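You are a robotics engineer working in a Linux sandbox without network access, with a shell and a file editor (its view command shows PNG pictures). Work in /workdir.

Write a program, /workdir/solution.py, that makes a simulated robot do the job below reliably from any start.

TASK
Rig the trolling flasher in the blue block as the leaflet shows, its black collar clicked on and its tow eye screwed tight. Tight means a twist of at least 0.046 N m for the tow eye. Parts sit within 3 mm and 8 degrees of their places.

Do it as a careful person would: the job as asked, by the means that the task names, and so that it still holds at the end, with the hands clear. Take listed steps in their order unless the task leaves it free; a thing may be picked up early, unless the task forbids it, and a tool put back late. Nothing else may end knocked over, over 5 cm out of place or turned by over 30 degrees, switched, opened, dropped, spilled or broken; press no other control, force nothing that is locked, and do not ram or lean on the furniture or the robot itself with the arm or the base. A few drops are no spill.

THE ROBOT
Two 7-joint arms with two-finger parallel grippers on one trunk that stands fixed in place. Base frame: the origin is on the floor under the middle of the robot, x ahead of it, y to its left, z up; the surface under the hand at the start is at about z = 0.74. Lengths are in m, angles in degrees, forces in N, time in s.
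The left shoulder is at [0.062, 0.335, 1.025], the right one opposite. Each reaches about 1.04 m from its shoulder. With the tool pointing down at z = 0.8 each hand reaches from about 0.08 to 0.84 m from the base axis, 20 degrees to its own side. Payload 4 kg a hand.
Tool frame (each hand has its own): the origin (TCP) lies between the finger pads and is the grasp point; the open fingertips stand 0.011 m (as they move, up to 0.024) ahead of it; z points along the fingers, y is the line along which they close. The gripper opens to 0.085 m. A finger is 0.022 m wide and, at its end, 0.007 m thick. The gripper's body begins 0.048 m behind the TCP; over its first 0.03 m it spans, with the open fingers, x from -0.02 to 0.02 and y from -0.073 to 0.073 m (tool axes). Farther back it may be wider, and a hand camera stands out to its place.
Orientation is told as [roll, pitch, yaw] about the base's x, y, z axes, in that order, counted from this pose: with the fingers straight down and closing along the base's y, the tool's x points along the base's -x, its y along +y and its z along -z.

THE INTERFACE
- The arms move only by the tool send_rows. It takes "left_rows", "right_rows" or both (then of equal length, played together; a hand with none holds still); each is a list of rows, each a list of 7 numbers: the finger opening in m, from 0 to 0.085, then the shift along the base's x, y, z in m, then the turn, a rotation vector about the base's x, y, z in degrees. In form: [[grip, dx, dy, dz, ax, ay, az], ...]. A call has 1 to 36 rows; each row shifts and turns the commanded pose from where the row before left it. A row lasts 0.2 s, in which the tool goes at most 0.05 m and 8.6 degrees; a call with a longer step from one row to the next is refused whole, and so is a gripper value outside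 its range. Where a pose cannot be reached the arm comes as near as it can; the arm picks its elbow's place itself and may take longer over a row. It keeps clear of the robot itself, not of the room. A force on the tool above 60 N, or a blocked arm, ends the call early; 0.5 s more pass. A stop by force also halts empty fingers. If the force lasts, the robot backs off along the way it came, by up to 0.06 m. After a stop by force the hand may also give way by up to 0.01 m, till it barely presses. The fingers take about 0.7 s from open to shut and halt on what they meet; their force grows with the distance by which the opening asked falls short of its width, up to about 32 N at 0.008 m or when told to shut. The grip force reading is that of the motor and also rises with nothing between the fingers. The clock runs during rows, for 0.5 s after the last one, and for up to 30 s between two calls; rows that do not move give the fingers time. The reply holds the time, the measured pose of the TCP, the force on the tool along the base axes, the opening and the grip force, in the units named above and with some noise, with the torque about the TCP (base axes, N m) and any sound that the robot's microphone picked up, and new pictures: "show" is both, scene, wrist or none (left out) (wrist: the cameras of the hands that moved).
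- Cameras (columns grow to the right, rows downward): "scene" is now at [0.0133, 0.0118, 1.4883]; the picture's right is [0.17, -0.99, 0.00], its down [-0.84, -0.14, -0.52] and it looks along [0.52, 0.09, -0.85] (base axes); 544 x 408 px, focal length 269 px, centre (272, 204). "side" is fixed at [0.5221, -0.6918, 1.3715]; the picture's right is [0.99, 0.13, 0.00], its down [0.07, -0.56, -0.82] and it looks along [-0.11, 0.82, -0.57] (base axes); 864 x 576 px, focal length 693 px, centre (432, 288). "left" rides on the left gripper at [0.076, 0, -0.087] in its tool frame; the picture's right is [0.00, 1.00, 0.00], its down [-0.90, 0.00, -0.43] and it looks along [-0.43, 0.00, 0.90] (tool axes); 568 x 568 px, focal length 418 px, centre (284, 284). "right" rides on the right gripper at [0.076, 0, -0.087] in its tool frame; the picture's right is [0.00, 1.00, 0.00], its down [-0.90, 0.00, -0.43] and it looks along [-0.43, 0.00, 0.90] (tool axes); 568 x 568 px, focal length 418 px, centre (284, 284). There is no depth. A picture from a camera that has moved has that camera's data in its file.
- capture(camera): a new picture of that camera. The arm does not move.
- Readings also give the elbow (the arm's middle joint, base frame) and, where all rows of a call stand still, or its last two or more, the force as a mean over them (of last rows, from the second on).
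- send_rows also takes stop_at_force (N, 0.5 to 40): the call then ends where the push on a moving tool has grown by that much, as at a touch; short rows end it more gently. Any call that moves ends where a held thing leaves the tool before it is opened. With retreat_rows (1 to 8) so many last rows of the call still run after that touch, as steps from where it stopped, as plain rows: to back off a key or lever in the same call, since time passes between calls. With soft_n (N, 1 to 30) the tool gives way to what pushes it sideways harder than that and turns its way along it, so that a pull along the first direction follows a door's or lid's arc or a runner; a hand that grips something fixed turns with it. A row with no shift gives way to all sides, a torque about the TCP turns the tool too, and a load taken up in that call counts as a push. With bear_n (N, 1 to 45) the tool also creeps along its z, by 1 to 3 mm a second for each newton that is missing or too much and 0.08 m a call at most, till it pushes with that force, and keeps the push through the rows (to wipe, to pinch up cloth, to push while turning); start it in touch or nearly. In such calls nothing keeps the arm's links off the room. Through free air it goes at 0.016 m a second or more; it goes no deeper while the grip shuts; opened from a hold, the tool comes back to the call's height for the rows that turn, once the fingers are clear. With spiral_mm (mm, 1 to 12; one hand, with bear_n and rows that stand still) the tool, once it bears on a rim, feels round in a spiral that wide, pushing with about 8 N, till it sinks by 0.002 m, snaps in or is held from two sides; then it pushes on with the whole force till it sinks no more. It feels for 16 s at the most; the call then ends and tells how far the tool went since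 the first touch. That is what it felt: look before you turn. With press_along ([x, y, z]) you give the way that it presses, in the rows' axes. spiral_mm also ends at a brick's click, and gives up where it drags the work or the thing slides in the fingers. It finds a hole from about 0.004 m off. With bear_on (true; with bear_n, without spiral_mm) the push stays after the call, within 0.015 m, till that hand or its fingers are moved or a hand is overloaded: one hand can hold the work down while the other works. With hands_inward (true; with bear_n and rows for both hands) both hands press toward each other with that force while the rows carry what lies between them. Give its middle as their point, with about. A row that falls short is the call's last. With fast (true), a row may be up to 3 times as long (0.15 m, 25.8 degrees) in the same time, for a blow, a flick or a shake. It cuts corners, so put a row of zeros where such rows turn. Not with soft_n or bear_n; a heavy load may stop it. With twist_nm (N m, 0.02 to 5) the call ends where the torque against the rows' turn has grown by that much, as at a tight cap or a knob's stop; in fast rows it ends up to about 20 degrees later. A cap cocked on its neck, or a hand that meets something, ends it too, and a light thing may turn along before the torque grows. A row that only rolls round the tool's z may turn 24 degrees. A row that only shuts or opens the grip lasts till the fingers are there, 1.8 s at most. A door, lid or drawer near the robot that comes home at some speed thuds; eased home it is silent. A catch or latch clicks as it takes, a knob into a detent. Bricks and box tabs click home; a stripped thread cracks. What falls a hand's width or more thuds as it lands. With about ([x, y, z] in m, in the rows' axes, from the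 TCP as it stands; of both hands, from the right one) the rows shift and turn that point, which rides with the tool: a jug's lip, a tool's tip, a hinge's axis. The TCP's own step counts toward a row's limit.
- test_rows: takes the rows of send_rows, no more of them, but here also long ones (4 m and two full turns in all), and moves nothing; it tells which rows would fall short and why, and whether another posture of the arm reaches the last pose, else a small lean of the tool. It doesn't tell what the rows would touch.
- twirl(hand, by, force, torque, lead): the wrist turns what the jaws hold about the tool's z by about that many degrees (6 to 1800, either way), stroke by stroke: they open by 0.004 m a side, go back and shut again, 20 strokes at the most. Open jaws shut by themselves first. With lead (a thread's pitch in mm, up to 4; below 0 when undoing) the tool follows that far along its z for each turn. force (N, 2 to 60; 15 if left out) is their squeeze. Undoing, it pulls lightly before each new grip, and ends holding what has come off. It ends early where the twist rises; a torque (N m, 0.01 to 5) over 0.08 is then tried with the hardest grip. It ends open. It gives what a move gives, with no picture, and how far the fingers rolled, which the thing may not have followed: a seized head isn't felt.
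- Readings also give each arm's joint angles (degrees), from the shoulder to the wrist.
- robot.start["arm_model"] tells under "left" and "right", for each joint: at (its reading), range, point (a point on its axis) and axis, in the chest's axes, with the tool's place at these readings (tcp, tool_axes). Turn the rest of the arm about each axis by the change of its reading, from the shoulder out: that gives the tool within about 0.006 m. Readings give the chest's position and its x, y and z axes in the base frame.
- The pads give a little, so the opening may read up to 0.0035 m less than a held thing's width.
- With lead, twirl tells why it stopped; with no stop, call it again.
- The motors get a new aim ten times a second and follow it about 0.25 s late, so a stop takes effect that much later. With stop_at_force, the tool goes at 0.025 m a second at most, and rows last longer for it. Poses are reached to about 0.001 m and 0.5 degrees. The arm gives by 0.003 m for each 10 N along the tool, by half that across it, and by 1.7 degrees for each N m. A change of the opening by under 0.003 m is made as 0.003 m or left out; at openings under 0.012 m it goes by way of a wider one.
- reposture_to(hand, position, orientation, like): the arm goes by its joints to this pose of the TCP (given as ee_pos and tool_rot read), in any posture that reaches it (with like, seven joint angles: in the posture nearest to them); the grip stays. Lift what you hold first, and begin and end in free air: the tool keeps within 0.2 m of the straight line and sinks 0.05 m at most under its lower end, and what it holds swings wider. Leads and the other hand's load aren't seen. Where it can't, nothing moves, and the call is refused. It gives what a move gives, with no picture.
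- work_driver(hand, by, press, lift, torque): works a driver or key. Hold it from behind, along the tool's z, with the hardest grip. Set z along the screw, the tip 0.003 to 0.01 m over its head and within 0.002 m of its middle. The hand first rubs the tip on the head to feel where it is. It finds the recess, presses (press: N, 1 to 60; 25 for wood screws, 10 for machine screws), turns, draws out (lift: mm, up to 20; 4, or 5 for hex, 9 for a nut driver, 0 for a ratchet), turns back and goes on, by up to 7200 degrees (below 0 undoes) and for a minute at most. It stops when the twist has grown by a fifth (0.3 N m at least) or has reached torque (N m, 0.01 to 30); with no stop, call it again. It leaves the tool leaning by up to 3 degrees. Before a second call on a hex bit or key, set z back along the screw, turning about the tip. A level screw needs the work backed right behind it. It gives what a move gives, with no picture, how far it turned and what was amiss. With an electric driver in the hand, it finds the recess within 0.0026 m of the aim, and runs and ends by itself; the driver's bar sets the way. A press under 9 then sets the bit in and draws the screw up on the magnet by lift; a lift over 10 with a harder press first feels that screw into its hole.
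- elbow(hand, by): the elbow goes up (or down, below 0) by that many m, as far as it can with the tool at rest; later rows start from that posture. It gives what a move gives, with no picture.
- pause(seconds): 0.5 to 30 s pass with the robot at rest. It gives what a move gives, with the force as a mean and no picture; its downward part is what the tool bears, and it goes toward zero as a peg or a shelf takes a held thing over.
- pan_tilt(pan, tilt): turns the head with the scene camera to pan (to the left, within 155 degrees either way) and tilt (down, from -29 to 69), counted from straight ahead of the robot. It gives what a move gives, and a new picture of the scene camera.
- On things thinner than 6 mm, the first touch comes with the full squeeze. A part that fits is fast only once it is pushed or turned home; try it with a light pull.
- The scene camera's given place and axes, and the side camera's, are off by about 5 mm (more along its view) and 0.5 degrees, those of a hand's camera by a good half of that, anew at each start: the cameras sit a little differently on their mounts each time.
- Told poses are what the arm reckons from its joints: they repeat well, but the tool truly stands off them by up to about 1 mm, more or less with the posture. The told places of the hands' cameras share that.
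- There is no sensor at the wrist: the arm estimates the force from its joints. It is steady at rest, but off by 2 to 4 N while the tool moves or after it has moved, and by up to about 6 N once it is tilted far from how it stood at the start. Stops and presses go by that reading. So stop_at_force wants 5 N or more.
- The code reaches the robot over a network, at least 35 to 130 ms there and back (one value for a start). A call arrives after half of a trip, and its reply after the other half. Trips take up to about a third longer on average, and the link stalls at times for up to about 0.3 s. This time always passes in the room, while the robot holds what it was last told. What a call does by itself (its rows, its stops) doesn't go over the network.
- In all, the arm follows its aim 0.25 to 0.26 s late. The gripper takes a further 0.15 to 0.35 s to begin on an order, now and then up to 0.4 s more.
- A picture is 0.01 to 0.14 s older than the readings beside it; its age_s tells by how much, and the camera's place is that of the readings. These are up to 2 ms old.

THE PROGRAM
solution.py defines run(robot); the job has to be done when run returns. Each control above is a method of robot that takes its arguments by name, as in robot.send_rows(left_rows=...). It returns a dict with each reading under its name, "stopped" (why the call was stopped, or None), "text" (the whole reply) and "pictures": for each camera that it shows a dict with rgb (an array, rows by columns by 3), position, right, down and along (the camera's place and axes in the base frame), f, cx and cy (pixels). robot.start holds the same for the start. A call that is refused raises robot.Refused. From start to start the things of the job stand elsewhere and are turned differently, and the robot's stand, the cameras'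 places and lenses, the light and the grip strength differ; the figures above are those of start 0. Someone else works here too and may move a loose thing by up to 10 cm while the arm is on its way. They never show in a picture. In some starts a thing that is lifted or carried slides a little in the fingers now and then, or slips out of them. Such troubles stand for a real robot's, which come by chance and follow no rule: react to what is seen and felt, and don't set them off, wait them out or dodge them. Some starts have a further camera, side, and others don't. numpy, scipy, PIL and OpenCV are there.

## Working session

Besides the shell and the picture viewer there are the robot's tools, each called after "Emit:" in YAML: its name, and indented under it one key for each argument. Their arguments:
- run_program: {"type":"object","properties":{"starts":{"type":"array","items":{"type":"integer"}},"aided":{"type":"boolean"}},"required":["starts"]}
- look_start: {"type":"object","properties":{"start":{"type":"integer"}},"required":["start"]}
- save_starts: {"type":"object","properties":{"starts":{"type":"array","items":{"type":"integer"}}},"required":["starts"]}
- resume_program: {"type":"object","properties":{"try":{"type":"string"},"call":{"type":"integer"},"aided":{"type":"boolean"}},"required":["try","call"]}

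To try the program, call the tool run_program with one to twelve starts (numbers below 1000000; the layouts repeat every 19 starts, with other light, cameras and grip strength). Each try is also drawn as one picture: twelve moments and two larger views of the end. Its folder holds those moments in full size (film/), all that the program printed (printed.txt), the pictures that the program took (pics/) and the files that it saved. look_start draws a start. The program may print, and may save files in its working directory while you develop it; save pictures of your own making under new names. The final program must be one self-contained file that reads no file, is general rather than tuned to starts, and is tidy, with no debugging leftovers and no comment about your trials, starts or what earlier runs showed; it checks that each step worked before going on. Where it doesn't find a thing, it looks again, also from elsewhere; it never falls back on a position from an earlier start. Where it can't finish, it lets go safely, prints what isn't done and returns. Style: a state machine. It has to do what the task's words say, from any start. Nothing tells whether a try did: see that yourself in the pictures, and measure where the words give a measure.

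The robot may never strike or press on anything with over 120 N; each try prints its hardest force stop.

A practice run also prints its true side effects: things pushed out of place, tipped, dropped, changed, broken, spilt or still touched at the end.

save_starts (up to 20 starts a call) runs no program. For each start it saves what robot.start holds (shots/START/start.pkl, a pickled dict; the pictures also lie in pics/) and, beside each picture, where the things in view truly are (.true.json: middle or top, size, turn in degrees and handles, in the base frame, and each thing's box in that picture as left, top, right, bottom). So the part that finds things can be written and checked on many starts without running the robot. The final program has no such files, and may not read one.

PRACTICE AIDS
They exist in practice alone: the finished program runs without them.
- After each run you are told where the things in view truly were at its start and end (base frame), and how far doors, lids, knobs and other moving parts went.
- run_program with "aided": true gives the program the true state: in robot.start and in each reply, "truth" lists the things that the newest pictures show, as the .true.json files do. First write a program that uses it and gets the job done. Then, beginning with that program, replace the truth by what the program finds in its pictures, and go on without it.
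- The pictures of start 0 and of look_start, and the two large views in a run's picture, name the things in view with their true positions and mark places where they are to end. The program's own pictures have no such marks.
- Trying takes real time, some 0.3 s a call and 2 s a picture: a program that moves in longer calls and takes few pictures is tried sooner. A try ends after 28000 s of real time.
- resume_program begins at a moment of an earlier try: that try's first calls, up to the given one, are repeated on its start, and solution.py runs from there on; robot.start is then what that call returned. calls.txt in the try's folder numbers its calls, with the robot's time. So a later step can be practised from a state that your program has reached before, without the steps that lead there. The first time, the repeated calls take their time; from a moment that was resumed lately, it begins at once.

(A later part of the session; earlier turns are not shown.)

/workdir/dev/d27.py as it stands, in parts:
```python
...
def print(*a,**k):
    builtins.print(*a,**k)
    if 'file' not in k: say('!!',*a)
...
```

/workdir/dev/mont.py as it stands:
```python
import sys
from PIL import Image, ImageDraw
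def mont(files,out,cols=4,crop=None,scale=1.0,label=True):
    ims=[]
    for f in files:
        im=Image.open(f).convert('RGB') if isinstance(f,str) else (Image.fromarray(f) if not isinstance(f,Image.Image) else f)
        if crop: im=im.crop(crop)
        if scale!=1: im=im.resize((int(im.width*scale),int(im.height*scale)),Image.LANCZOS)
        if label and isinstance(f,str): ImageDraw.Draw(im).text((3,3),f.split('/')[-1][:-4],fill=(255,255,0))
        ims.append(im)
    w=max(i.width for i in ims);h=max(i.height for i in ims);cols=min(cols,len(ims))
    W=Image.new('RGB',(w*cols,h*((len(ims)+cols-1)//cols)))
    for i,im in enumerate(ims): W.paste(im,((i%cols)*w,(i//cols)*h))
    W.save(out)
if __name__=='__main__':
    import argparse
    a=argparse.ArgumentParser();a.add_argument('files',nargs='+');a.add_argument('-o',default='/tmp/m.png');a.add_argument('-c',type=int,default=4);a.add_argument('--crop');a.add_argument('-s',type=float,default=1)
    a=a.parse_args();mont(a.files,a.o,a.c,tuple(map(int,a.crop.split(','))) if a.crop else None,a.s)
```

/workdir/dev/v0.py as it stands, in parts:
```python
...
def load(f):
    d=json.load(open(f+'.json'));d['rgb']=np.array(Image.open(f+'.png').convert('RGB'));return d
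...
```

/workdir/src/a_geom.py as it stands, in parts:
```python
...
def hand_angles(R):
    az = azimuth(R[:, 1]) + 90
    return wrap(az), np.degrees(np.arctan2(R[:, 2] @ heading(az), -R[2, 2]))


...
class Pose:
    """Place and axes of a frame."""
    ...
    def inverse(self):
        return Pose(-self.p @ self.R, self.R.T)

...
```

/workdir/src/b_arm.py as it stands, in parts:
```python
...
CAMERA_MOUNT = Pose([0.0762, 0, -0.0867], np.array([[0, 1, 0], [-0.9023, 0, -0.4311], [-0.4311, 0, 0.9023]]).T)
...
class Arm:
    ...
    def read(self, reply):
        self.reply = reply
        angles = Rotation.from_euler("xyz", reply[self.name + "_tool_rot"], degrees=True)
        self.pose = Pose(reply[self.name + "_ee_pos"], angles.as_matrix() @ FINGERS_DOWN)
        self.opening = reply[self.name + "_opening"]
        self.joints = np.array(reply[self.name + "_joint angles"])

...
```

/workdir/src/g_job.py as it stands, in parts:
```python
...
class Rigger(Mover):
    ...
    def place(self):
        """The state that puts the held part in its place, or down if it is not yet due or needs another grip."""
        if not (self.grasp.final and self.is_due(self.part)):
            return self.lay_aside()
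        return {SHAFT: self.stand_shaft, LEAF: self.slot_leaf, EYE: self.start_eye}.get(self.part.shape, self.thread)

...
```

View /workdir/runs/030_start124/film.png

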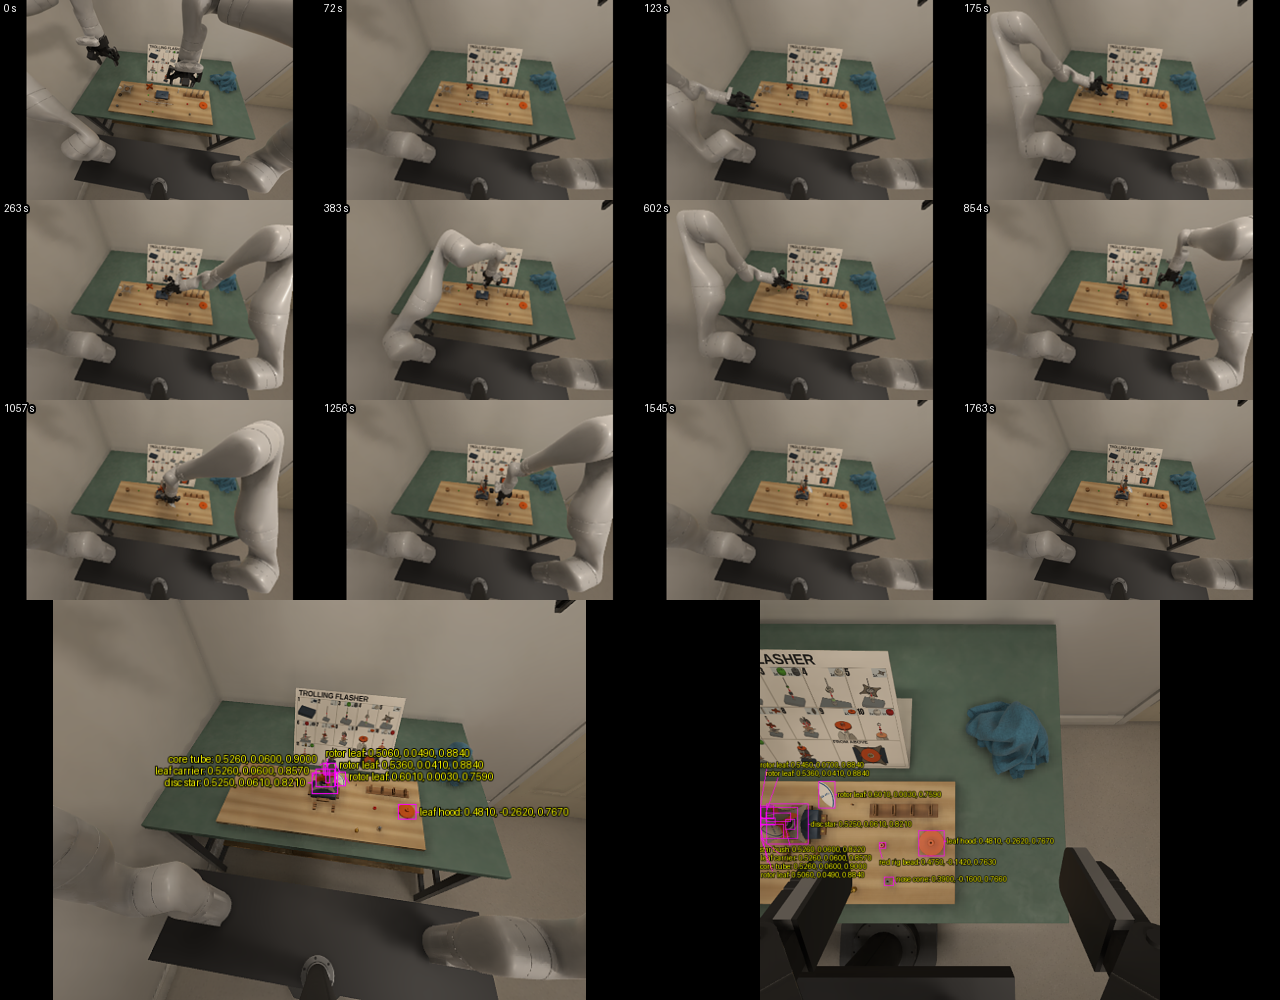

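View /workdir/runs/030_start135/film.png

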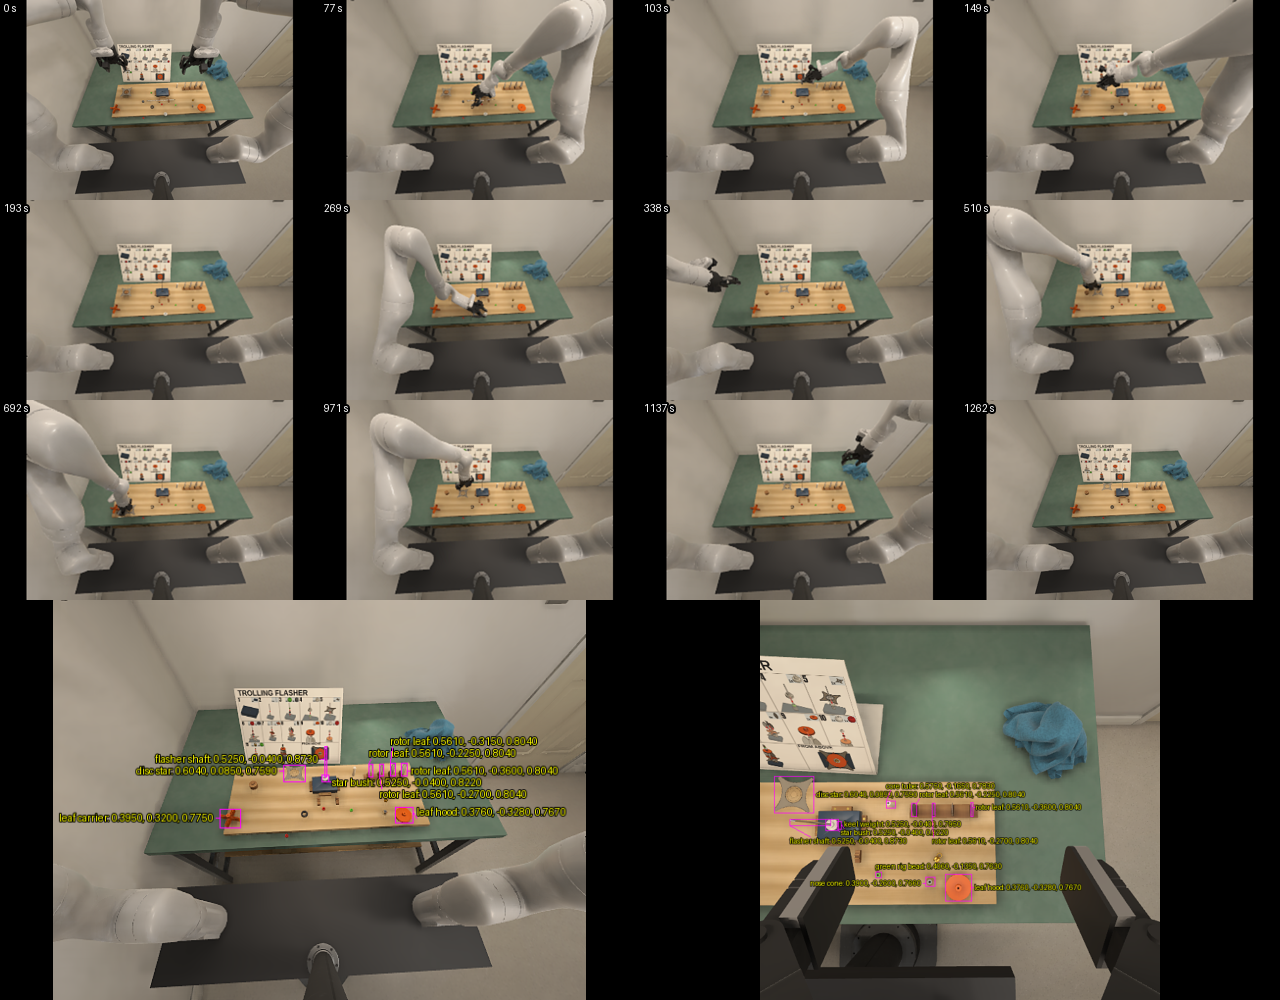

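```bash
cd /workdir && cat > dev/seq.py <<'E'
"""List a final run's pictures: number, time, arm, tool place. usage: RUN start from to"""
exec(open('/workdir/dev/env.py').read())
import json,re
d='/workdir/runs/%s_start%s'%tuple(sys.argv[1:3]);a,b=map(int,sys.argv[3:5])
out=[]
for f in sorted(glob.glob(d+'/pics/*_[lr]*.json')):
    n=int(os.path.basename(f)[:3])
    if a<=n<=b:
        j=json.load(open(f));cam=Pose(np.array(j['position']),Rotation.from_matrix(np.array([j['right'],j['down'],j['along']]).T).as_matrix())
        tool=cam@CAMERA_MOUNT.inverse()
        out.append('%d%s(%.0f,%.0f,%.0f|%d,%d)'%(n,os.path.basename(f)[4],*tool.p*1000,*hand_angles(tool.R)))
print(' '.join(out))
E
python3 dev/seq.py 030 124 440 999; echo; python3 dev/seq.py 030 129 440 999; echo; python3 dev/seq.py 030 135 130 999; echo;  python3 dev/seq.py 030 128 100 999
```

```text
444r(562,-127,896|3,-8) 451l(409,447,1048|0,28) 453l(505,319,1060|0,10) 455l(409,188,1046|0,28) 459r(506,62,1060|0,10) 461r(408,-67,1048|0,28) 463r(505,-199,1062|0,10) 465r(408,-326,1050|0,29) 468r(457,-52,824|0,10) 469r(457,-4,804|0,10) 485r(380,-54,823|0,10) 486r(380,-6,802|0,10) 489r(378,-128,828|89,-2) 490r(337,-128,834|89,-2) 493r(415,-24,833|90,9) 494r(367,-24,813|90,9) 506r(452,-138,819|29,9) 507r(428,-97,798|29,9) 510r(454,-98,821|29,9) 511r(431,-57,801|29,9) 522r(518,-68,819|89,10) 523r(470,-68,799|89,10) 537r(563,-46,859|89,9) 538r(516,-46,839|89,9) 554r(557,-62,843|-30,9) 555r(576,-28,822|-30,9) 571r(590,-19,882|-30,10) 572r(614,22,862|-30,10) 578l(513,448,1057|0,14) 580l(417,335,1045|0,32) 582l(512,225,1055|0,14) 584l(418,114,1044|0,32) 587r(512,6,1057|0,14) 589r(416,-104,1047|0,32) 591r(512,-216,1059|0,14) 593r(416,-325,1048|0,33) 599l(410,446,1048|0,28) 601l(506,351,1061|0,10) 603l(409,253,1047|0,28) 605l(505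,156,1059|0,10) 608r(409,62,1048|0,28) 610r(505,-36,1061|0,10) 612r(408,-132,1048|0,28) 614r(506,-231,1062|0,10) 616r(408,-325,1050|0,28) 618r(602,-34,863|0,10) 619r(602,5,843|0,10) 626l(513,448,1057|0,15) 628l(417,317,1045|0,32) 630l(513,189,1055|0,14) 633r(417,62,1046|0,33) 635r(512,-69,1057|0,14) 637r(416,-197,1047|0,33) 639r(512,-328,1059|0,15) 642r(601,-37,843|0,10) 643r(601,3,823|0,10) 649l(410,447,1048|0,28) 651l(506,337,1060|0,10) 653l(409,225,1046|0,28) 655l(506,115,1059|0,10) 659r(409,6,1048|0,28) 661r(506,-105,1061|0,10) 663r(408,-215,1049|0,28) 665r(506,-329,1063|0,10) 668r(601,-37,842|0,10) 669r(601,3,822|0,10) 675l(514,448,1057|0,15) 677l(418,349,1045|0,32) 679l(513,253,1055|0,14) 681l(418,156,1044|0,32) 684r(513,61,1057|0,14) 686r(417,-35,1046|0,32) 689r(512,-133,1058|0,14) 691r(417,-229,1047|0,32) 693r(513,-328,1059|0,15) 695r(602,-35,860|0,10) 696r(603,5,840|0,10)

440r(540,-110,960|-179,-7) 441r(555,-89,958|-178,-7) 450r(533,-97,954|149,-6) 455r(611,-302,901|0,-7) 456r(611,-254,881|0,-7) 461r(610,-275,897|3,-7) 467l(556,298,1063|0,14) 469l(460,198,1049|0,32) 471l(556,103,1061|0,13) 473l(460,4,1049|0,32) 476r(562,-88,1056|0,14) 478r(466,-184,1045|0,32) 480r(561,-283,1057|0,14) 482r(466,-378,1047|0,32) 484r(562,-477,1058|0,14) 487r(616,-211,884|0,10) 488r(615,-172,864|0,10) 491r(450,-245,834|-53,-15) 492r(489,-217,815|-53,-15) 498r(472,-227,829|-48,-8) 513l(452,296,1052|0,28) 515l(549,168,1066|0,10) 517l(451,36,1051|0,28) 521r(554,-88,1060|0,10) 523r(457,-217,1047|0,28) 525r(554,-348,1061|0,10) 527r(458,-475,1049|0,28) 529r(616,-212,885|0,9) 530r(616,-172,864|0,9) 536l(557,298,1063|0,14) 538l(460,184,1049|0,32) 540l(556,75,1062|0,14) 542l(459,-37,1048|0,32) 546r(561,-143,1056|0,14) 548r(466,-253,1046|0,32) 550r(561,-366,1057|0,14) 552r(466,-476,1048|0,33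) 554r(617,-212,884|0,9) 555r(616,-172,864|0,9) 561l(452,296,1053|0,28) 563l(550,201,1067|0,10) 565l(451,101,1051|0,28) 567l(549,5,1065|0,9) 571r(457,-88,1046|0,28) 573r(554,-186,1061|0,10) 575r(457,-282,1047|0,28) 577r(554,-381,1061|0,10) 579r(457,-475,1049|0,28) 581r(616,-212,884|0,9) 582r(616,-171,864|0,9) 588l(556,298,1064|0,14) 590l(460,166,1049|0,32) 592l(556,38,1061|0,14) 595r(466,-88,1045|0,32) 597r(561,-217,1056|0,14) 600r(466,-346,1046|0,32) 602r(561,-477,1058|0,14) 604r(616,-212,884|0,9) 605r(616,-172,864|0,9) 611l(451,296,1053|0,28) 613l(549,187,1067|0,10) 615l(452,74,1051|0,28) 617l(549,-37,1066|0,9) 620r(457,-143,1046|0,28) 622r(554,-255,1060|0,10) 624r(458,-365,1048|0,28) 626r(554,-478,1062|0,10) 628r(616,-212,884|0,9) 630r(616,-172,864|0,9)

142l(505,27,859|-75,52) 144l(512,257,842|-89,52) 145l(560,256,822|-89,52) 152l(541,257,838|-90,51) 159l(408,350,1042|0,28) 161l(502,241,1055|0,10) 163l(408,128,1041|0,28) 165l(502,19,1055|0,10) 168r(409,-94,1046|0,28) 171r(506,-207,1060|0,10) 173r(409,-316,1048|0,28) 175r(506,-429,1062|0,11) 179l(578,83,824|0,10) 180l(578,131,804|0,10) 193l(600,128,823|0,10) 194l(600,176,803|0,10) 208l(549,133,823|0,9) 209l(549,181,802|0,9) 221l(504,134,823|0,10) 222l(504,183,803|0,10) 236l(453,140,818|0,9) 237l(454,188,798|0,9) 250l(436,180,818|29,9) 251l(412,222,798|29,9) 265l(405,204,819|59,9) 266l(363,228,799|59,9) 279l(389,153,820|59,10) 280l(347,178,799|59,10) 292l(402,105,819|29,10) 293l(377,146,800|29,10) 298l(510,352,1052|0,14) 301l(416,253,1039|0,32) 303l(509,158,1050|0,14) 305l(415,60,1039|0,32) 308r(513,-39,1056|0,14) 310r(418,-136,1045|0,32) 312r(513,-234,1056|0,14) 314r(417,-329,1046|0,33) 316r(513,-428,1058|0,15) 320l(394,120,826|30,10) 321l(370,161,806|30,10) 334l(444,124,820|30,9) 335l(420,166,800|30,9) 346l(482,106,819|29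,10) 347l(458,148,799|29,10) 349l(472,115,820|29,10) 350l(448,157,800|29,10) 364l(507,79,818|30,9) 365l(483,121,799|30,9) 377l(551,94,818|30,10) 378l(527,136,798|30,10) 389l(575,54,819|29,9) 390l(550,96,799|29,9) 403l(621,58,818|30,10) 404l(597,100,798|30,10) 409l(408,350,1042|0,28) 411l(502,223,1055|0,10) 413l(407,92,1040|0,28) 417r(506,-39,1060|0,10) 419r(409,-168,1046|0,28) 421r(506,-300,1060|0,10) 423r(408,-426,1049|0,29) 426l(604,57,826|0,10) 427l(604,104,807|0,10) 431l(510,352,1052|0,14) 433l(416,239,1040|0,32) 435l(509,129,1050|0,14) 437l(416,19,1039|0,32) 440r(513,-95,1056|0,14) 442r(417,-205,1045|0,32) 445r(513,-317,1057|0,14) 447r(417,-427,1047|0,33) 450l(604,56,826|0,10) 451l(605,104,806|0,10) 455l(408,350,1042|0,28) 457l(502,254,1055|0,10) 459l(407,156,1040|0,28) 461l(502,60,1054|0,10) 464r(410,-39,1046|0,28) 466r(506,-137,1060|0,10) 468r(409,-232,1047|0,28) 470r(505,-332,1061|0,10) 473r(409,-427,1049|0,29) 478l(510,352,1052|0,14) 480l(416,220,1039|0,32) 482l(509,93,1050|0,14) 485r(418,-39,1045|0,32) 487r(513,-170,1056|0,14) 489r(417,-297,1046|0,33) 491r(513,-429,1058|0,15) 494l(604,56,826|0,9) 495l(604,104,807|0,10)

110l(420,-21,837|-85,51) 112l(354,4,833|-90,52) 114l(402,4,813|-90,52) 120l(382,5,827|-89,52) 122l(458,-28,1024|-81,50) 123l(369,-41,1024|-81,50) 136l(415,-23,853|-81,50) 142r(292,347,823|-131,-30) 143r(327,316,803|-131,-30) 151r(314,330,814|-130,-30) 169l(276,-197,838|-97,52) 170l(324,-203,818|-97,52) 176l(306,-203,827|-105,52) 183l(318,271,1049|40,20) 185l(402,181,1056|0,10) 187l(307,69,1042|0,28) 189l(402,-41,1055|0,10) 192r(309,-146,1051|0,28) 195r(406,-258,1064|0,10) 197r(315,-387,1049|40,33) 199r(407,-482,1066|0,11) 204l(273,-202,840|-94,52) 205l(321,-206,819|-94,52) 213l(302,-204,827|-89,52) 216l(493,-64,1024|-121,52) 217l(415,-18,1023|-121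,52) 227l(462,-31,862|-121,52) 229l(474,-8,832|-105,52) 230l(521,-20,811|-105,52) 238l(502,-12,828|-105,52) 252l(411,206,842|-89,51) 253l(459,206,822|-89,51) 259l(440,207,838|-90,52) 262l(473,-4,1014|-91,52) 263l(382,-2,1014|-91,52) 296l(472,-4,1014|-91,52) 297l(382,-1,1014|-91,52) 320l(427,-25,875|-91,51) 323l(426,-33,857|-91,52) 325l(410,292,1053|0,14) 328l(327,174,1046|39,25) 330l(410,97,1052|0,14) 332l(327,-19,1042|40,29) 335r(413,-91,1061|0,14) 337r(317,-187,1049|0,33) 339r(413,-286,1060|0,14) 341r(323,-401,1048|40,37) 344r(413,-481,1062|0,15) 347l(318,271,1048|40,20) 350l(402,163,1056|0,10) 352l(308,32,1041|0,28) 355r(407,-90,1064|0,10) 357r(316,-200,1053|-39,25) 359r(407,-351,1065|0,10) 361r(308,-479,1054|0,29) 367l(404,-118,904|-29,40) 368l(428,-77,884|-29,40) 374l(410,291,1053|0,14) 376l(327,159,1045|39,26) 378l(409,70,1051|0,14) 381l(326,-62,1041|40,30) 384r(413,-146,1060|0,15) 386r(324,-238,1052|-39,28) 388r(414,-369,1061|0,14) 390r(316,-478,1051|0,33) 394l(319,271,1048|39,20) 396l(403,195,1056|0,10) 398l(307,97,1041|0,28) 400l(402,0,1055|0,10) 403r(309,-90,1051|0,28) 405r(407,-188,1064|0,10) 407r(316,-304,1050|40,32) 409r(406,-383,1065|0,11) 411r(308,-479,1053|0,29) 417l(406,-103,903|-29,40) 418l(430,-61,883|-29,40) 423l(410,291,1053|0,14) 425l(316,161,1041|0,32) 427l(409,33,1052|0,14) 430r(317,-90,1050|0,32) 432r(414,-221,1061|0,14) 435r(323,-368,1049|40,36) 437r(413,-480,1062|0,15) 440l(318,271,1048|39,20) 442l(402,181,1056|0,10) 444l(307,69,1042|0,28) 446l(402,-42,1055|0,10) 450r(309,-146,1051|0,28) 452r(406,-258,1064|0,11) 454r(315,-387,1050|40,33) 456r(407,-481,1066|0,11) 460l(406,-87,925|-29,10) 461l(430,-46,905|-29,9) 467l(411,291,1053|0,14) 469l(327,174,1045|40,25) 471l(409,97,1052|0,14) 473l(327,-20,1042|39,29) 476r(414,-91,1061|0,14) 478r(317,-187,1049|0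,33) 480r(413,-286,1061|0,14) 482r(323,-401,1049|40,37) 484r(413,-481,1062|0,15) 488l(318,271,1048|39,20) 490l(403,162,1056|0,10) 492l(308,31,1041|0,28) 495r(407,-91,1064|0,10) 497r(316,-201,1053|-39,25) 499r(406,-351,1065|0,11) 501r(308,-479,1053|0,29) 506l(371,-97,925|-59,9) 507l(413,-73,904|-59,10) 512l(410,291,1054|0,14) 514l(327,160,1045|39,26) 516l(410,69,1052|0,14) 518l(326,-62,1041|39,30) 521r(413,-146,1061|0,15) 523r(324,-238,1052|-39,28) 525r(413,-370,1061|0,14) 527r(316,-478,1051|0,33) 531l(318,271,1049|40,20) 533l(402,195,1057|0,10) 535l(307,96,1042|0,28) 537l(401,1,1056|0,10) 540r(309,-91,1051|0,28) 542r(407,-188,1064|0,10) 544r(315,-303,1050|40,31) 546r(406,-384,1065|0,11) 548r(308,-478,1054|0,29) 552r(457,-103,904|89,40) 553r(409,-104,884|89,39) 559l(410,291,1053|0,14) 561l(317,160,1041|0,32) 563l(409,33,1051|0,14) 566r(317,-90,1049|0,33) 568r(414,-221,1061|0,15) 570r(323,-368,1049|40,36) 572r(413,-481,1062|0,15) 576l(319,271,1049|39,20) 578l(402,181,1057|0,10) 580l(307,69,1042|0,28) 582l(401,-41,1054|0,10) 585r(309,-146,1051|0,29) 587r(407,-258,1064|0,11) 589r(315,-387,1049|40,33) 591r(406,-481,1066|0,11) 594r(445,-133,884|59,9) 595r(404,-110,865|59,10)
```

```bash
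cd /workdir && sed -n 636,790p src/g_job.py; python3 - <<'E'
import sys; sys.path.insert(0,'/workdir/dev')
from mont import mont
from PIL import Image
d='/workdir/runs/030_start128/pics/'
mont([Image.open(d+f+'_left.png').convert('RGB').resize((480,480)) for f in ('259','262','296','320','323','368')],'/tmp/m.png',3)
E
sed -n 236,300p runs/030_start128/calls.txt | awk '{printf "%s:%s:%s ",$1,$2,substr($4,1,4)}'
```

```text
        upright = Pose(self.shaft.pose.p, self.block.pose.R)
        pivot = UP * TAB_DEPTH / 2
        rough = best_move(bare, upright, views, np.c_[np.zeros((2, 3)), LEVEL * np.radians(2.6)], pivot)
        pose, share = fit(bare, rough, views, 0.0001, [1.5, 1.5, 0.01], reaches=(2, 2), pivot=pivot)
        note("shaft", Thing(Kind("rod", bare, "", 0, 223, 0), pose), upright, share, views)
        if share < 0.45:
            raise Trouble("the shaft's tip is not to be seen")
        self.shaft.pose = Pose(upright.p, pose.R)

    def stack_height(self, count=None):
        """How far up the shaft the parts on it reach, or the first of them."""
        return 25 * MM + sum(thing.kind.rise for thing in self.rig[1:count])

    def on_axis(self, thing):
        """Where a rigged thing sits if the shaft stands plumb."""
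        height = self.stack_height(self.rig.index(thing)) - thing.kind.sink
        return Pose(self.shaft.pose.p + UP * height, spin(thing.pose.yaw))

    def on_shaft(self, height, az):
        """The tool pose that has the held part's foot at a height on the shaft, with the camera side toward az."""
        held, shaft = self.arm.held, self.shaft.pose
        axis = -UP if self.part.shape is EYE else held.axis
        R = hand(az, upright_tilt(axis))
        return pinching(shaft(UP * height), swing(R @ axis, shaft.axis) @ R, held.p)

    def lower_on_shaft(self, height, **options):
        """Lowers the held part along the shaft toward a height, and tells how far above that it has stopped."""
        shaft, arm = self.shaft.pose, self.arm
        foot = self.lower(shaft.local(arm.pose(arm.held.p))[2] - height, -shaft.axis, **options)
        log(arm, "lowered to %.1f: %.1f short" % (height / MM, (shaft.local(foot)[2] - height) / MM))
        return shaft.local(foot)[2] - height

    # ------------------------------------------------------------ parts that go on the shaft

    def looks_at_tip(self, az):
        """Two poses from which the camera sees the shaft's tip beside the held part."""
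        over = self.on_shaft(SHAFT.height + 0.014, az)
        back = -np.sign(hand_angles(over.R)[1] - 5) * heading(az)
        reach = max(0.045, norm(self.part.shape.corners[:, :2]).max() + 0.02)
        if back @ heading(az) > 0:
            reach = 0.015
        return [over.shifted(reach * back + way * heading(az + 90)) for way in (0.045, -0.045)]

    def can_thread(self):
        """Whether the hand clears the shaft and the parts on it, as the part now sits in the fingers."""
        tilt = upright_tilt(self.arm.held.axis)
        return 44 < tilt < 70 or -42 < tilt < -26

    def sides(self, seat):
        """From where the hand can come to the shaft, the best first; after a trouble, rather from another side."""
        arm = self.arm
        cloud, boxes = self.bench.cloud(self.part, *self.rig), hand_boxes(spread_for(arm.width))
        square, options = self.block.pose.yaw - (self.on_shaft(seat, 0) @ arm.held).yaw, []
        for angle in range(0, 360, 10):
            az = square + angle
            low, looks = self.on_shaft(seat, az), self.looks_at_tip(az)
            away = low.shifted(self.way_out(low) + UP * 0.02)
            gap = min(self.bench.room(pose, boxes, cloud) for pose in (low, away))
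            if gap > 3 * MM:
                cost = self.effort(arm, low) + max(self.strain(arm, pose) for pose in looks)
                cost += max(0, 0.02 - gap) / 0.003
                cost += {STAR: 12, CARRIER: 4}.get(self.part.shape, 0) * (angle % 90 > 0)
                cost += 5 * (self.troubles > 0 and self.side is not None and abs(wrap(az - self.side)) < 25)
                poses = looks[0].shifted(UP * 0.02), *looks, self.on_shaft(SHAFT.height, az), low, away
                options.append((cost, az, poses))
        for _, az, poses in sorted(options, key=lambda option: option[0]):
            if self.reaches(arm, *poses):
                yield az, poses[1:]

    def way_out(self, pose):
        """The level step that takes open fingers off the shaft."""
        return -0.06 * unit(pose.axis * [1, 1, 0])

    def thread(self):
        """Puts the held part over the shaft's tip."""
        arm = self.arm
        top, seat, self.felt = SHAFT.height, self.seat_height(), False
        for self.side, poses in itertools.islice(self.sides(seat), 8 * self.can_thread()):
            if self.go(arm, poses[0], poses[1:]):
                break
        else:
            return self.lay_aside()
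        views = [arm.look(), arm.look(poses[1])]
        self.measure_shaft(views)
        self.check_hold(views)
        if not self.can_thread():
            return self.lay_aside()
        arm.move(self.on_shaft(top + 0.014, self.side), step=0.02)
        arm.settle(self.on_shaft(top + 0.004, self.side), arm.held.p)
        log(arm, "settled", self.on_shaft(top + 0.004, self.side))
        arm.heard = ""
        entry = min(0.014, top - seat - 0.002)
        if self.lower_on_shaft(top - entry, force=8) > max(entry - 0.005, 0.002):
            raise Trouble("the %s does not go over the shaft" % self.part.kind.name)
        return self.seat

    def seat(self):
        """Lowers the part onto the one below and lets go. If it slips, it slides there by itself."""
        arm, part = self.arm, self.part
        try:
            self.descend(self.seat_height())
            if part.shape is COLLAR:
                self.push_till_click()
        except Trouble:
            if arm.load:
                raise
        self.let_go(Pose(self.shaft.pose(UP * self.seat_height()), (arm.pose @ arm.held).R))
        return self.press_collar if part.shape is COLLAR and not self.clicked else self.draw_back

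    def seat_height(self):
        return self.stack_height() - self.part.kind.sink

    def descend(self, seat):
        """The star and the collar have to find the bush's boss on their way down, the hood the tips of the leaves.

        The other parts slide the last bit by themselves if the fingers meet the rig first.
        """
        arm, shape = self.arm, self.part.shape
        wide_bore, near = shape in (STAR, COLLAR), {COLLAR: 0.0045, STAR: 0.003, HOOD: 0.003}.get(shape, 0.02)
        if SHAFT.height - seat > 0.035:
            self.lower_on_shaft(seat + 0.018, step=0.005, force=10)
        for offset in np.r_[np.zeros((1, 3)), circle(4) * 1.2 * MM]:
            if wide_bore:
                arm.settle(self.on_shaft(seat + 0.013, self.side).shifted(offset), arm.held.p)
            else:
                arm.slide(offset)
            above = self.lower_on_shaft(seat - 0.005, step=0.0012, force=6) - 0.005
            if above < near:
                self.felt = -0.003 < above < 0.0045
                return
            arm.slide(UP * 0.008 - offset * (not wide_bore), step=0.004)
        raise Trouble("the %s does not go down to its place" % self.part.kind.name)

    def push_till_click(self):
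        arm = self.arm
        for force in (18, 30, 45):
            arm.heard = ""
            try:
                arm.press(force, -self.shaft.pose.axis, rest=8)
            finally:
                self.clicked = "snap" in arm.heard or "click" in arm.heard
            log(arm, "pushed %d" % force)
            if self.clicked:
                return

    def press_collar(self):
        """Presses the collar down with the fingertips, one on each side of the bush's boss, till it clicks."""
        arm, gap = self.arm, 0.017
        corner = np.array([-PAD_HALF, 0, fingertip(gap)])
        arm.slide(UP * 0.018, step=0.008)
        arm.grip = gap
        for back in (1.0, 3.0, -1.0):
            spot = self.part.pose(UP * COLLAR.height) - back * MM * heading(self.side)
            pose = pinching(spot, hand(self.side, THREAD_TILT), corner)
            arm.move(pose.shifted(UP * 0.02), step=0.01)
236:644.9:send 237:648.1:send 238:649.2:send 239:651.0:send 240:652.8:send 241:654.4:send 242:655.6:send 243:657.4:send 244:659.4:send 245:660.5:send 246:662.3:send 247:664.1:send 248:665.6:send 249:666.8:send 250:667.9:paus 251:670.5:send 252:671.8:send 253:672.8:send 254:674.4:send 255:676.2:send 256:677.9:send 257:679.7:send 258:681.5:send 259:684.5:send 260:690.4:send 261:692.2:send 262:694.0:send 263:695.8:send 264:697.3:send 265:698.5:send 266:700.2:send 267:702.0:send 268:703.8:send 269:707.1:send 270:708.3:send 271:710.0:send 272:711.8:send 273:713.1:send 274:714.7:send 275:715.6:send 276:717.4:send 277:719.1:send 278:719.9:send 279:720.8:send 280:729.7:repo 281:731.3:send 282:738.3:repo 283:739.2:send 284:743.7:repo 285:744.7:send 286:750.1:repo 287:751.0:send 288:758.3:repo 289:761.5:repo 290:762.5:send 291:763.9:send 292:764.9:send 293:766.6:send 294:767.5:send 295:774.4:repo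 296:775.4:send 297:779.7:repo 298:780.6:send 299:813.6:repo 300:818.4:repo 
```

View /tmp/m.png

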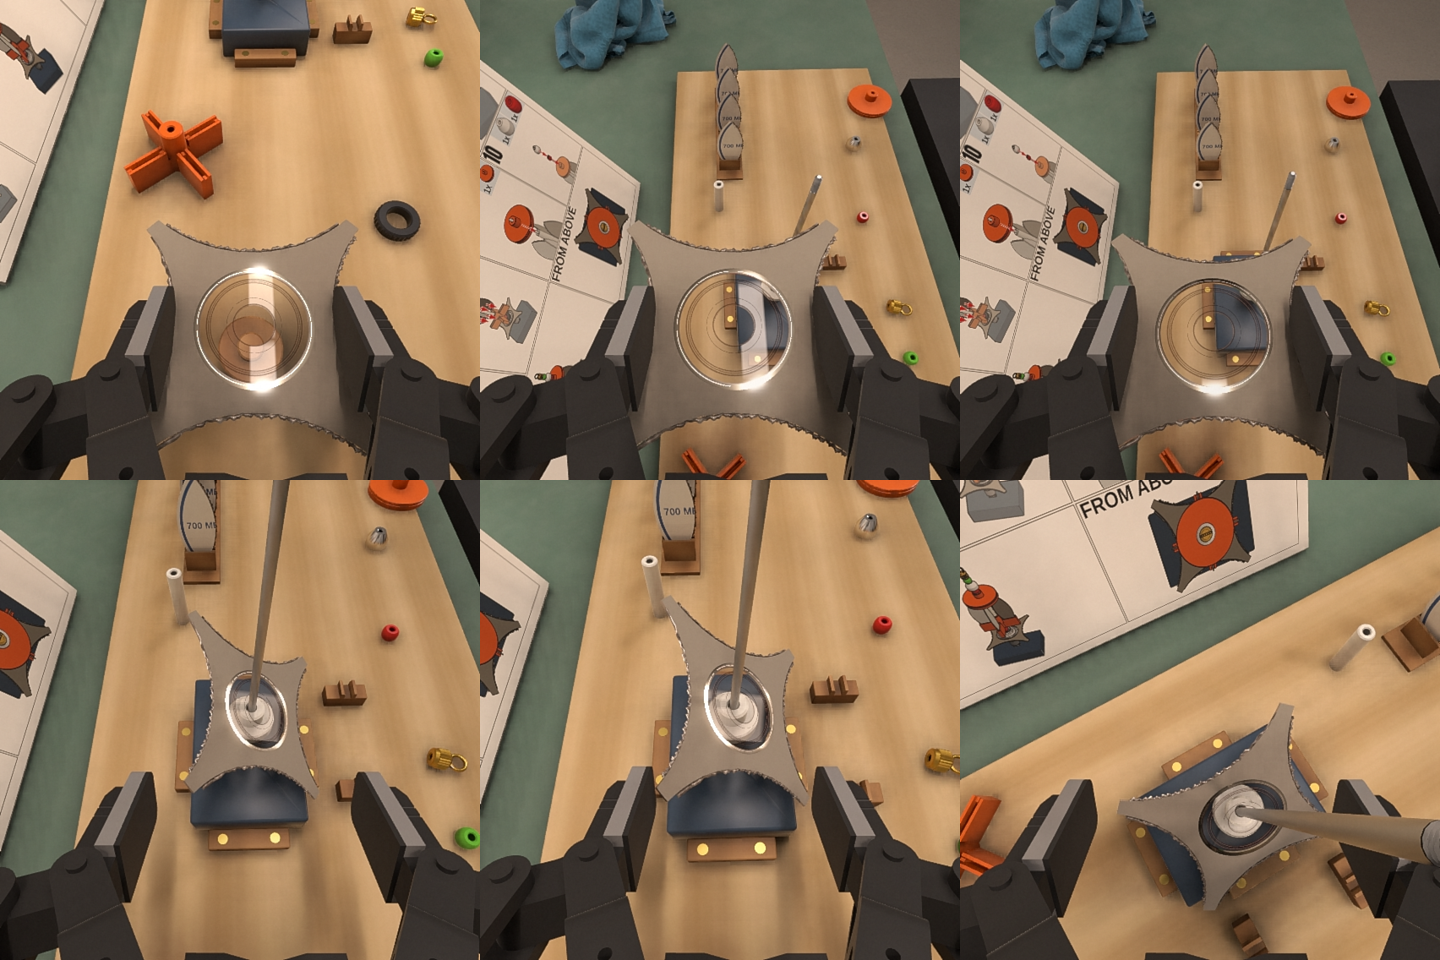

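```bash
cd /workdir && grep -n "^STAR\|^BUSH\|^COLLAR\|^LEAF\|^BORE" -A3 src/c_shapes.py | head -40; grep -n '"disc star"' -A2 src/d_world.py; grep -n "^def fit" -A42 src/c_shapes.py; grep -n "^def best_move" -A22 src/c_shapes.py;  grep -n "^class Sheet" -A32 src/c_shapes.py
```

```text
217:BORE = 2.35
218-BEAD = Shape(Round([(4.4, 0), (5.9, 1.5), (6.5, 3.8), (6.5, 6.2), (5.9, 8.5), (4.4, 10)], BORE))
219-KEEL = Shape(Round([(7, 0), (9, 2.2), (9, 13.8), (7, 16)], BORE),
220-             face=Shape(Round([(9, 13.8), (7, 16)], BORE, crease=40)))
221:BUSH = Shape(Round([(12.5, 0), (13, 0.5), (13, 7.2), (12.2, 8)], BORE, (0.7, 0)),
222-             Round([(7.2, 8), (7.2, 17), (6.3, 18)], BORE, (0, 0.7)))
223:COLLAR = Shape(Round([(12.4, 0), (13, 0.6), (13, 6.9), (12.4, 7.5)], 7.5, (0.5, 0.5)))
224-CARRIER = Shape(Round([(7.5, 0), (7.5, 33.3), (6.8, 34)], BORE),
225-                *[Box((7, -3.35, 0), (35.5, 3.35, 21), Pose(R=spin(angle))) for angle in (0, 90, 180, 270)],
226-                *[Sheet([(11.5, -1.7), (33, -1.7), (33, 1.7), (11.5, 1.7)], Pose(UP * 21 * MM, spin(angle)))
--
234:STAR = Shape(Sheet(star_rim(), Pose(UP * 0.8 * MM), bore=22))
235:STAR_ROUND = Shape(Round([(60, 0), (60, 1.2)]))
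236:LEAF = Shape(Sheet(leaf_rim(), Pose(R=ON_EDGE)))
237-TAB = Shape(Box((-5.7, -2, 0), (5.7, 2, 22)), Round([(5, 22), (5, 25)]))
238-SHAFT = Shape(*TAB.pieces, Rod(25, 223))
239-BLOCK = Shape(Box((-50, -35, 0), (50, 35, 22)))
--
241:LEAFLET = Shape(Sheet([(0, -210), (60, -210), (60, 210), (0, 210)], EASEL))
242-BOARD = Shape(Box((-150, -380, -18), (150, 380, 0)))
243-
244-# What belongs to a thing and stays when it is taken, in that thing's frame.
35:    Kind("disc star", STAR, "grey", 61, 0.6, 6, rise=1.2, spins=(0, 90, 180, 270), perch=21),
36-    Kind("shaft", SHAFT, "grey", 4, 46, 11, tilt=58, rock=0, perch=8.3),
37-    Kind("star bush", BUSH, "white", 26, 4.5, 3.7, rise=8.2, rock=40, lying=121),
290:def fit(shape, pose, views, shift, tilt, reaches=(6, 4, 3, 2, 2), prior=None, pivot=None):
291-    """Fits a shape's edges to pictures; shift (m) and tilt (degrees) say how far it may be off the prior.
292-
293-    Gives the pose and the share of its edges that were found.
294-    """
295-    prior = prior or pose
296-    pivot = shape.middle if pivot is None else pivot
297-    sigma = np.r_[np.broadcast_to(shift, 3), np.radians(np.broadcast_to(tilt, 3))]
298-    base = Pose(prior(pivot), prior.R)
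299-    x = np.r_[pose(pivot) - base.p, rotvec(pose.R @ prior.R.T)]
300-    share = 0.0
301-
302-    def placed(x):
303-        return base.nudged(x) @ Pose(-pivot)
304-
305-    for reach in reaches:
306-        marks = []
307-        for view in views:
308-            points, uv, normals = seen_edges(shape, placed(x), view)
309-            if len(points) > 3:
310-                offset, strength = view.nearest_edges(uv, normals, reach)
311-                marks.append((view, points, uv + normals * offset[:, None], normals, strength))
312-        if not marks:
313-            return pose, 0.0
314-
315-        def misses(x):
316-            now = placed(x)
317-            return np.concatenate([((view.project(now(points)) - target) * normals).sum(1)
318-                                   for view, points, target, normals, _ in marks])
319-
320-        strength = np.concatenate([mark[4] for mark in marks])
321-        for _ in range(2):
322-            weight = np.clip(strength / 0.04, 0, 1) / np.sqrt(1 + (3 * misses(x) / reach) ** 2) / 1.2
323-            x = refine(lambda x: misses(x) * weight, x, sigma, 1)
324-        share = np.mean(np.clip(strength / 0.025, 0, 1) * np.exp(-0.5 * (misses(x) / 0.9) ** 2))
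325-    return placed(x), share
326-
327-
328-def best_move(shape, pose, views, moves, pivot=None):
329-    """Tries a grid spanned by two small moves (shift and turn); gives the pose with the most contrast at its edges."""
330-    pivot = shape.middle if pivot is None else pivot
331-
332-    def moved(u):
328:def best_move(shape, pose, views, moves, pivot=None):
329-    """Tries a grid spanned by two small moves (shift and turn); gives the pose with the most contrast at its edges."""
330-    pivot = shape.middle if pivot is None else pivot
331-
332-    def moved(u):
333-        return Pose(pose(pivot), pose.R).nudged(np.asarray(u) @ moves) @ Pose(-pivot)
334-
335-    seen = []
336-    for view in views:
337-        points, uv, normals = seen_edges(shape, pose, view)
338-        if len(points) > 5:
339-            flow = np.stack([view.project(moved(u)(points)) - view.project(moved(-u)(points))
340-                             for u in np.eye(2)], 1) / 2
341-            seen.append((view, uv, normals, flow))
342-    if not seen:
343-        return pose
344-    count = int(np.clip(max(norm(flow).max() for *_, flow in seen), 3, 45))
345-    grid = np.mgrid[-count:count + 1, -count:count + 1].reshape(2, -1).T / count
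346-    grid = grid[norm(grid) <= 1]
347-    merit = 0
348-    for view, uv, normals, flow in seen:
349-        spots = uv[:, None] + grid @ flow
350-        g = norm(sample(view.img, spots + normals[:, None]) - sample(view.img, spots - normals[:, None]))
97:class Sheet:
98-    """A thin flat piece, given by its rim and a round hole."""
99-
100-    def __init__(self, rim, place=None, bore=0.0):
101-        self.corners, self.place, self.bore = np.c_[rim, np.zeros(len(rim))] * MM, place or Pose(), bore * MM
102-
103-    def edges(self, eye):
104-        pairs = zip(self.corners, np.roll(self.corners, -1, 0))
105-        rim = [segment(a, b, max(1, round(norm(b - a) / (3 * MM)))) for a, b in pairs]
106-        return stack(rim + [ring_edge(self.bore, 0)[:2]] * (self.bore > 0))
107-
108-    def holds(self, points):
109-        return np.zeros(points.shape[:-1], bool)
110-
111-    def draw(self, mask, pixels):
112-        fill(mask, pixels(self.corners))
113-
114-    def cloud(self):
115-        low, high = self.corners.min(0), self.corners.max(0)
116-        step = max(5 * MM, norm(high - low) / 30)
117-        grid = np.mgrid[low[0]:high[0]:step, low[1]:high[1]:step, 0:1].reshape(3, -1).T
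118-        rim = (self.corners[:, :2] / MM).astype(np.float32)
119-        inside = np.array([cv2.pointPolygonTest(rim, tuple(point[:2] / MM), True) > 1 for point in grid])
120-        return np.concatenate([self.edges(None)[0][::2], grid[inside & (norm(grid) > self.bore)]])
121-
122-
123-def fill(mask, polygon):
124-    return cv2.fillPoly(mask, [np.round(np.reshape(polygon, (-1, 2)) * 16).astype(np.int32)], 1, shift=4)
125-
126-
127-class Shape:
128-    """A thing made of pieces; its z is its axis, counted from its foot."""
129-
```

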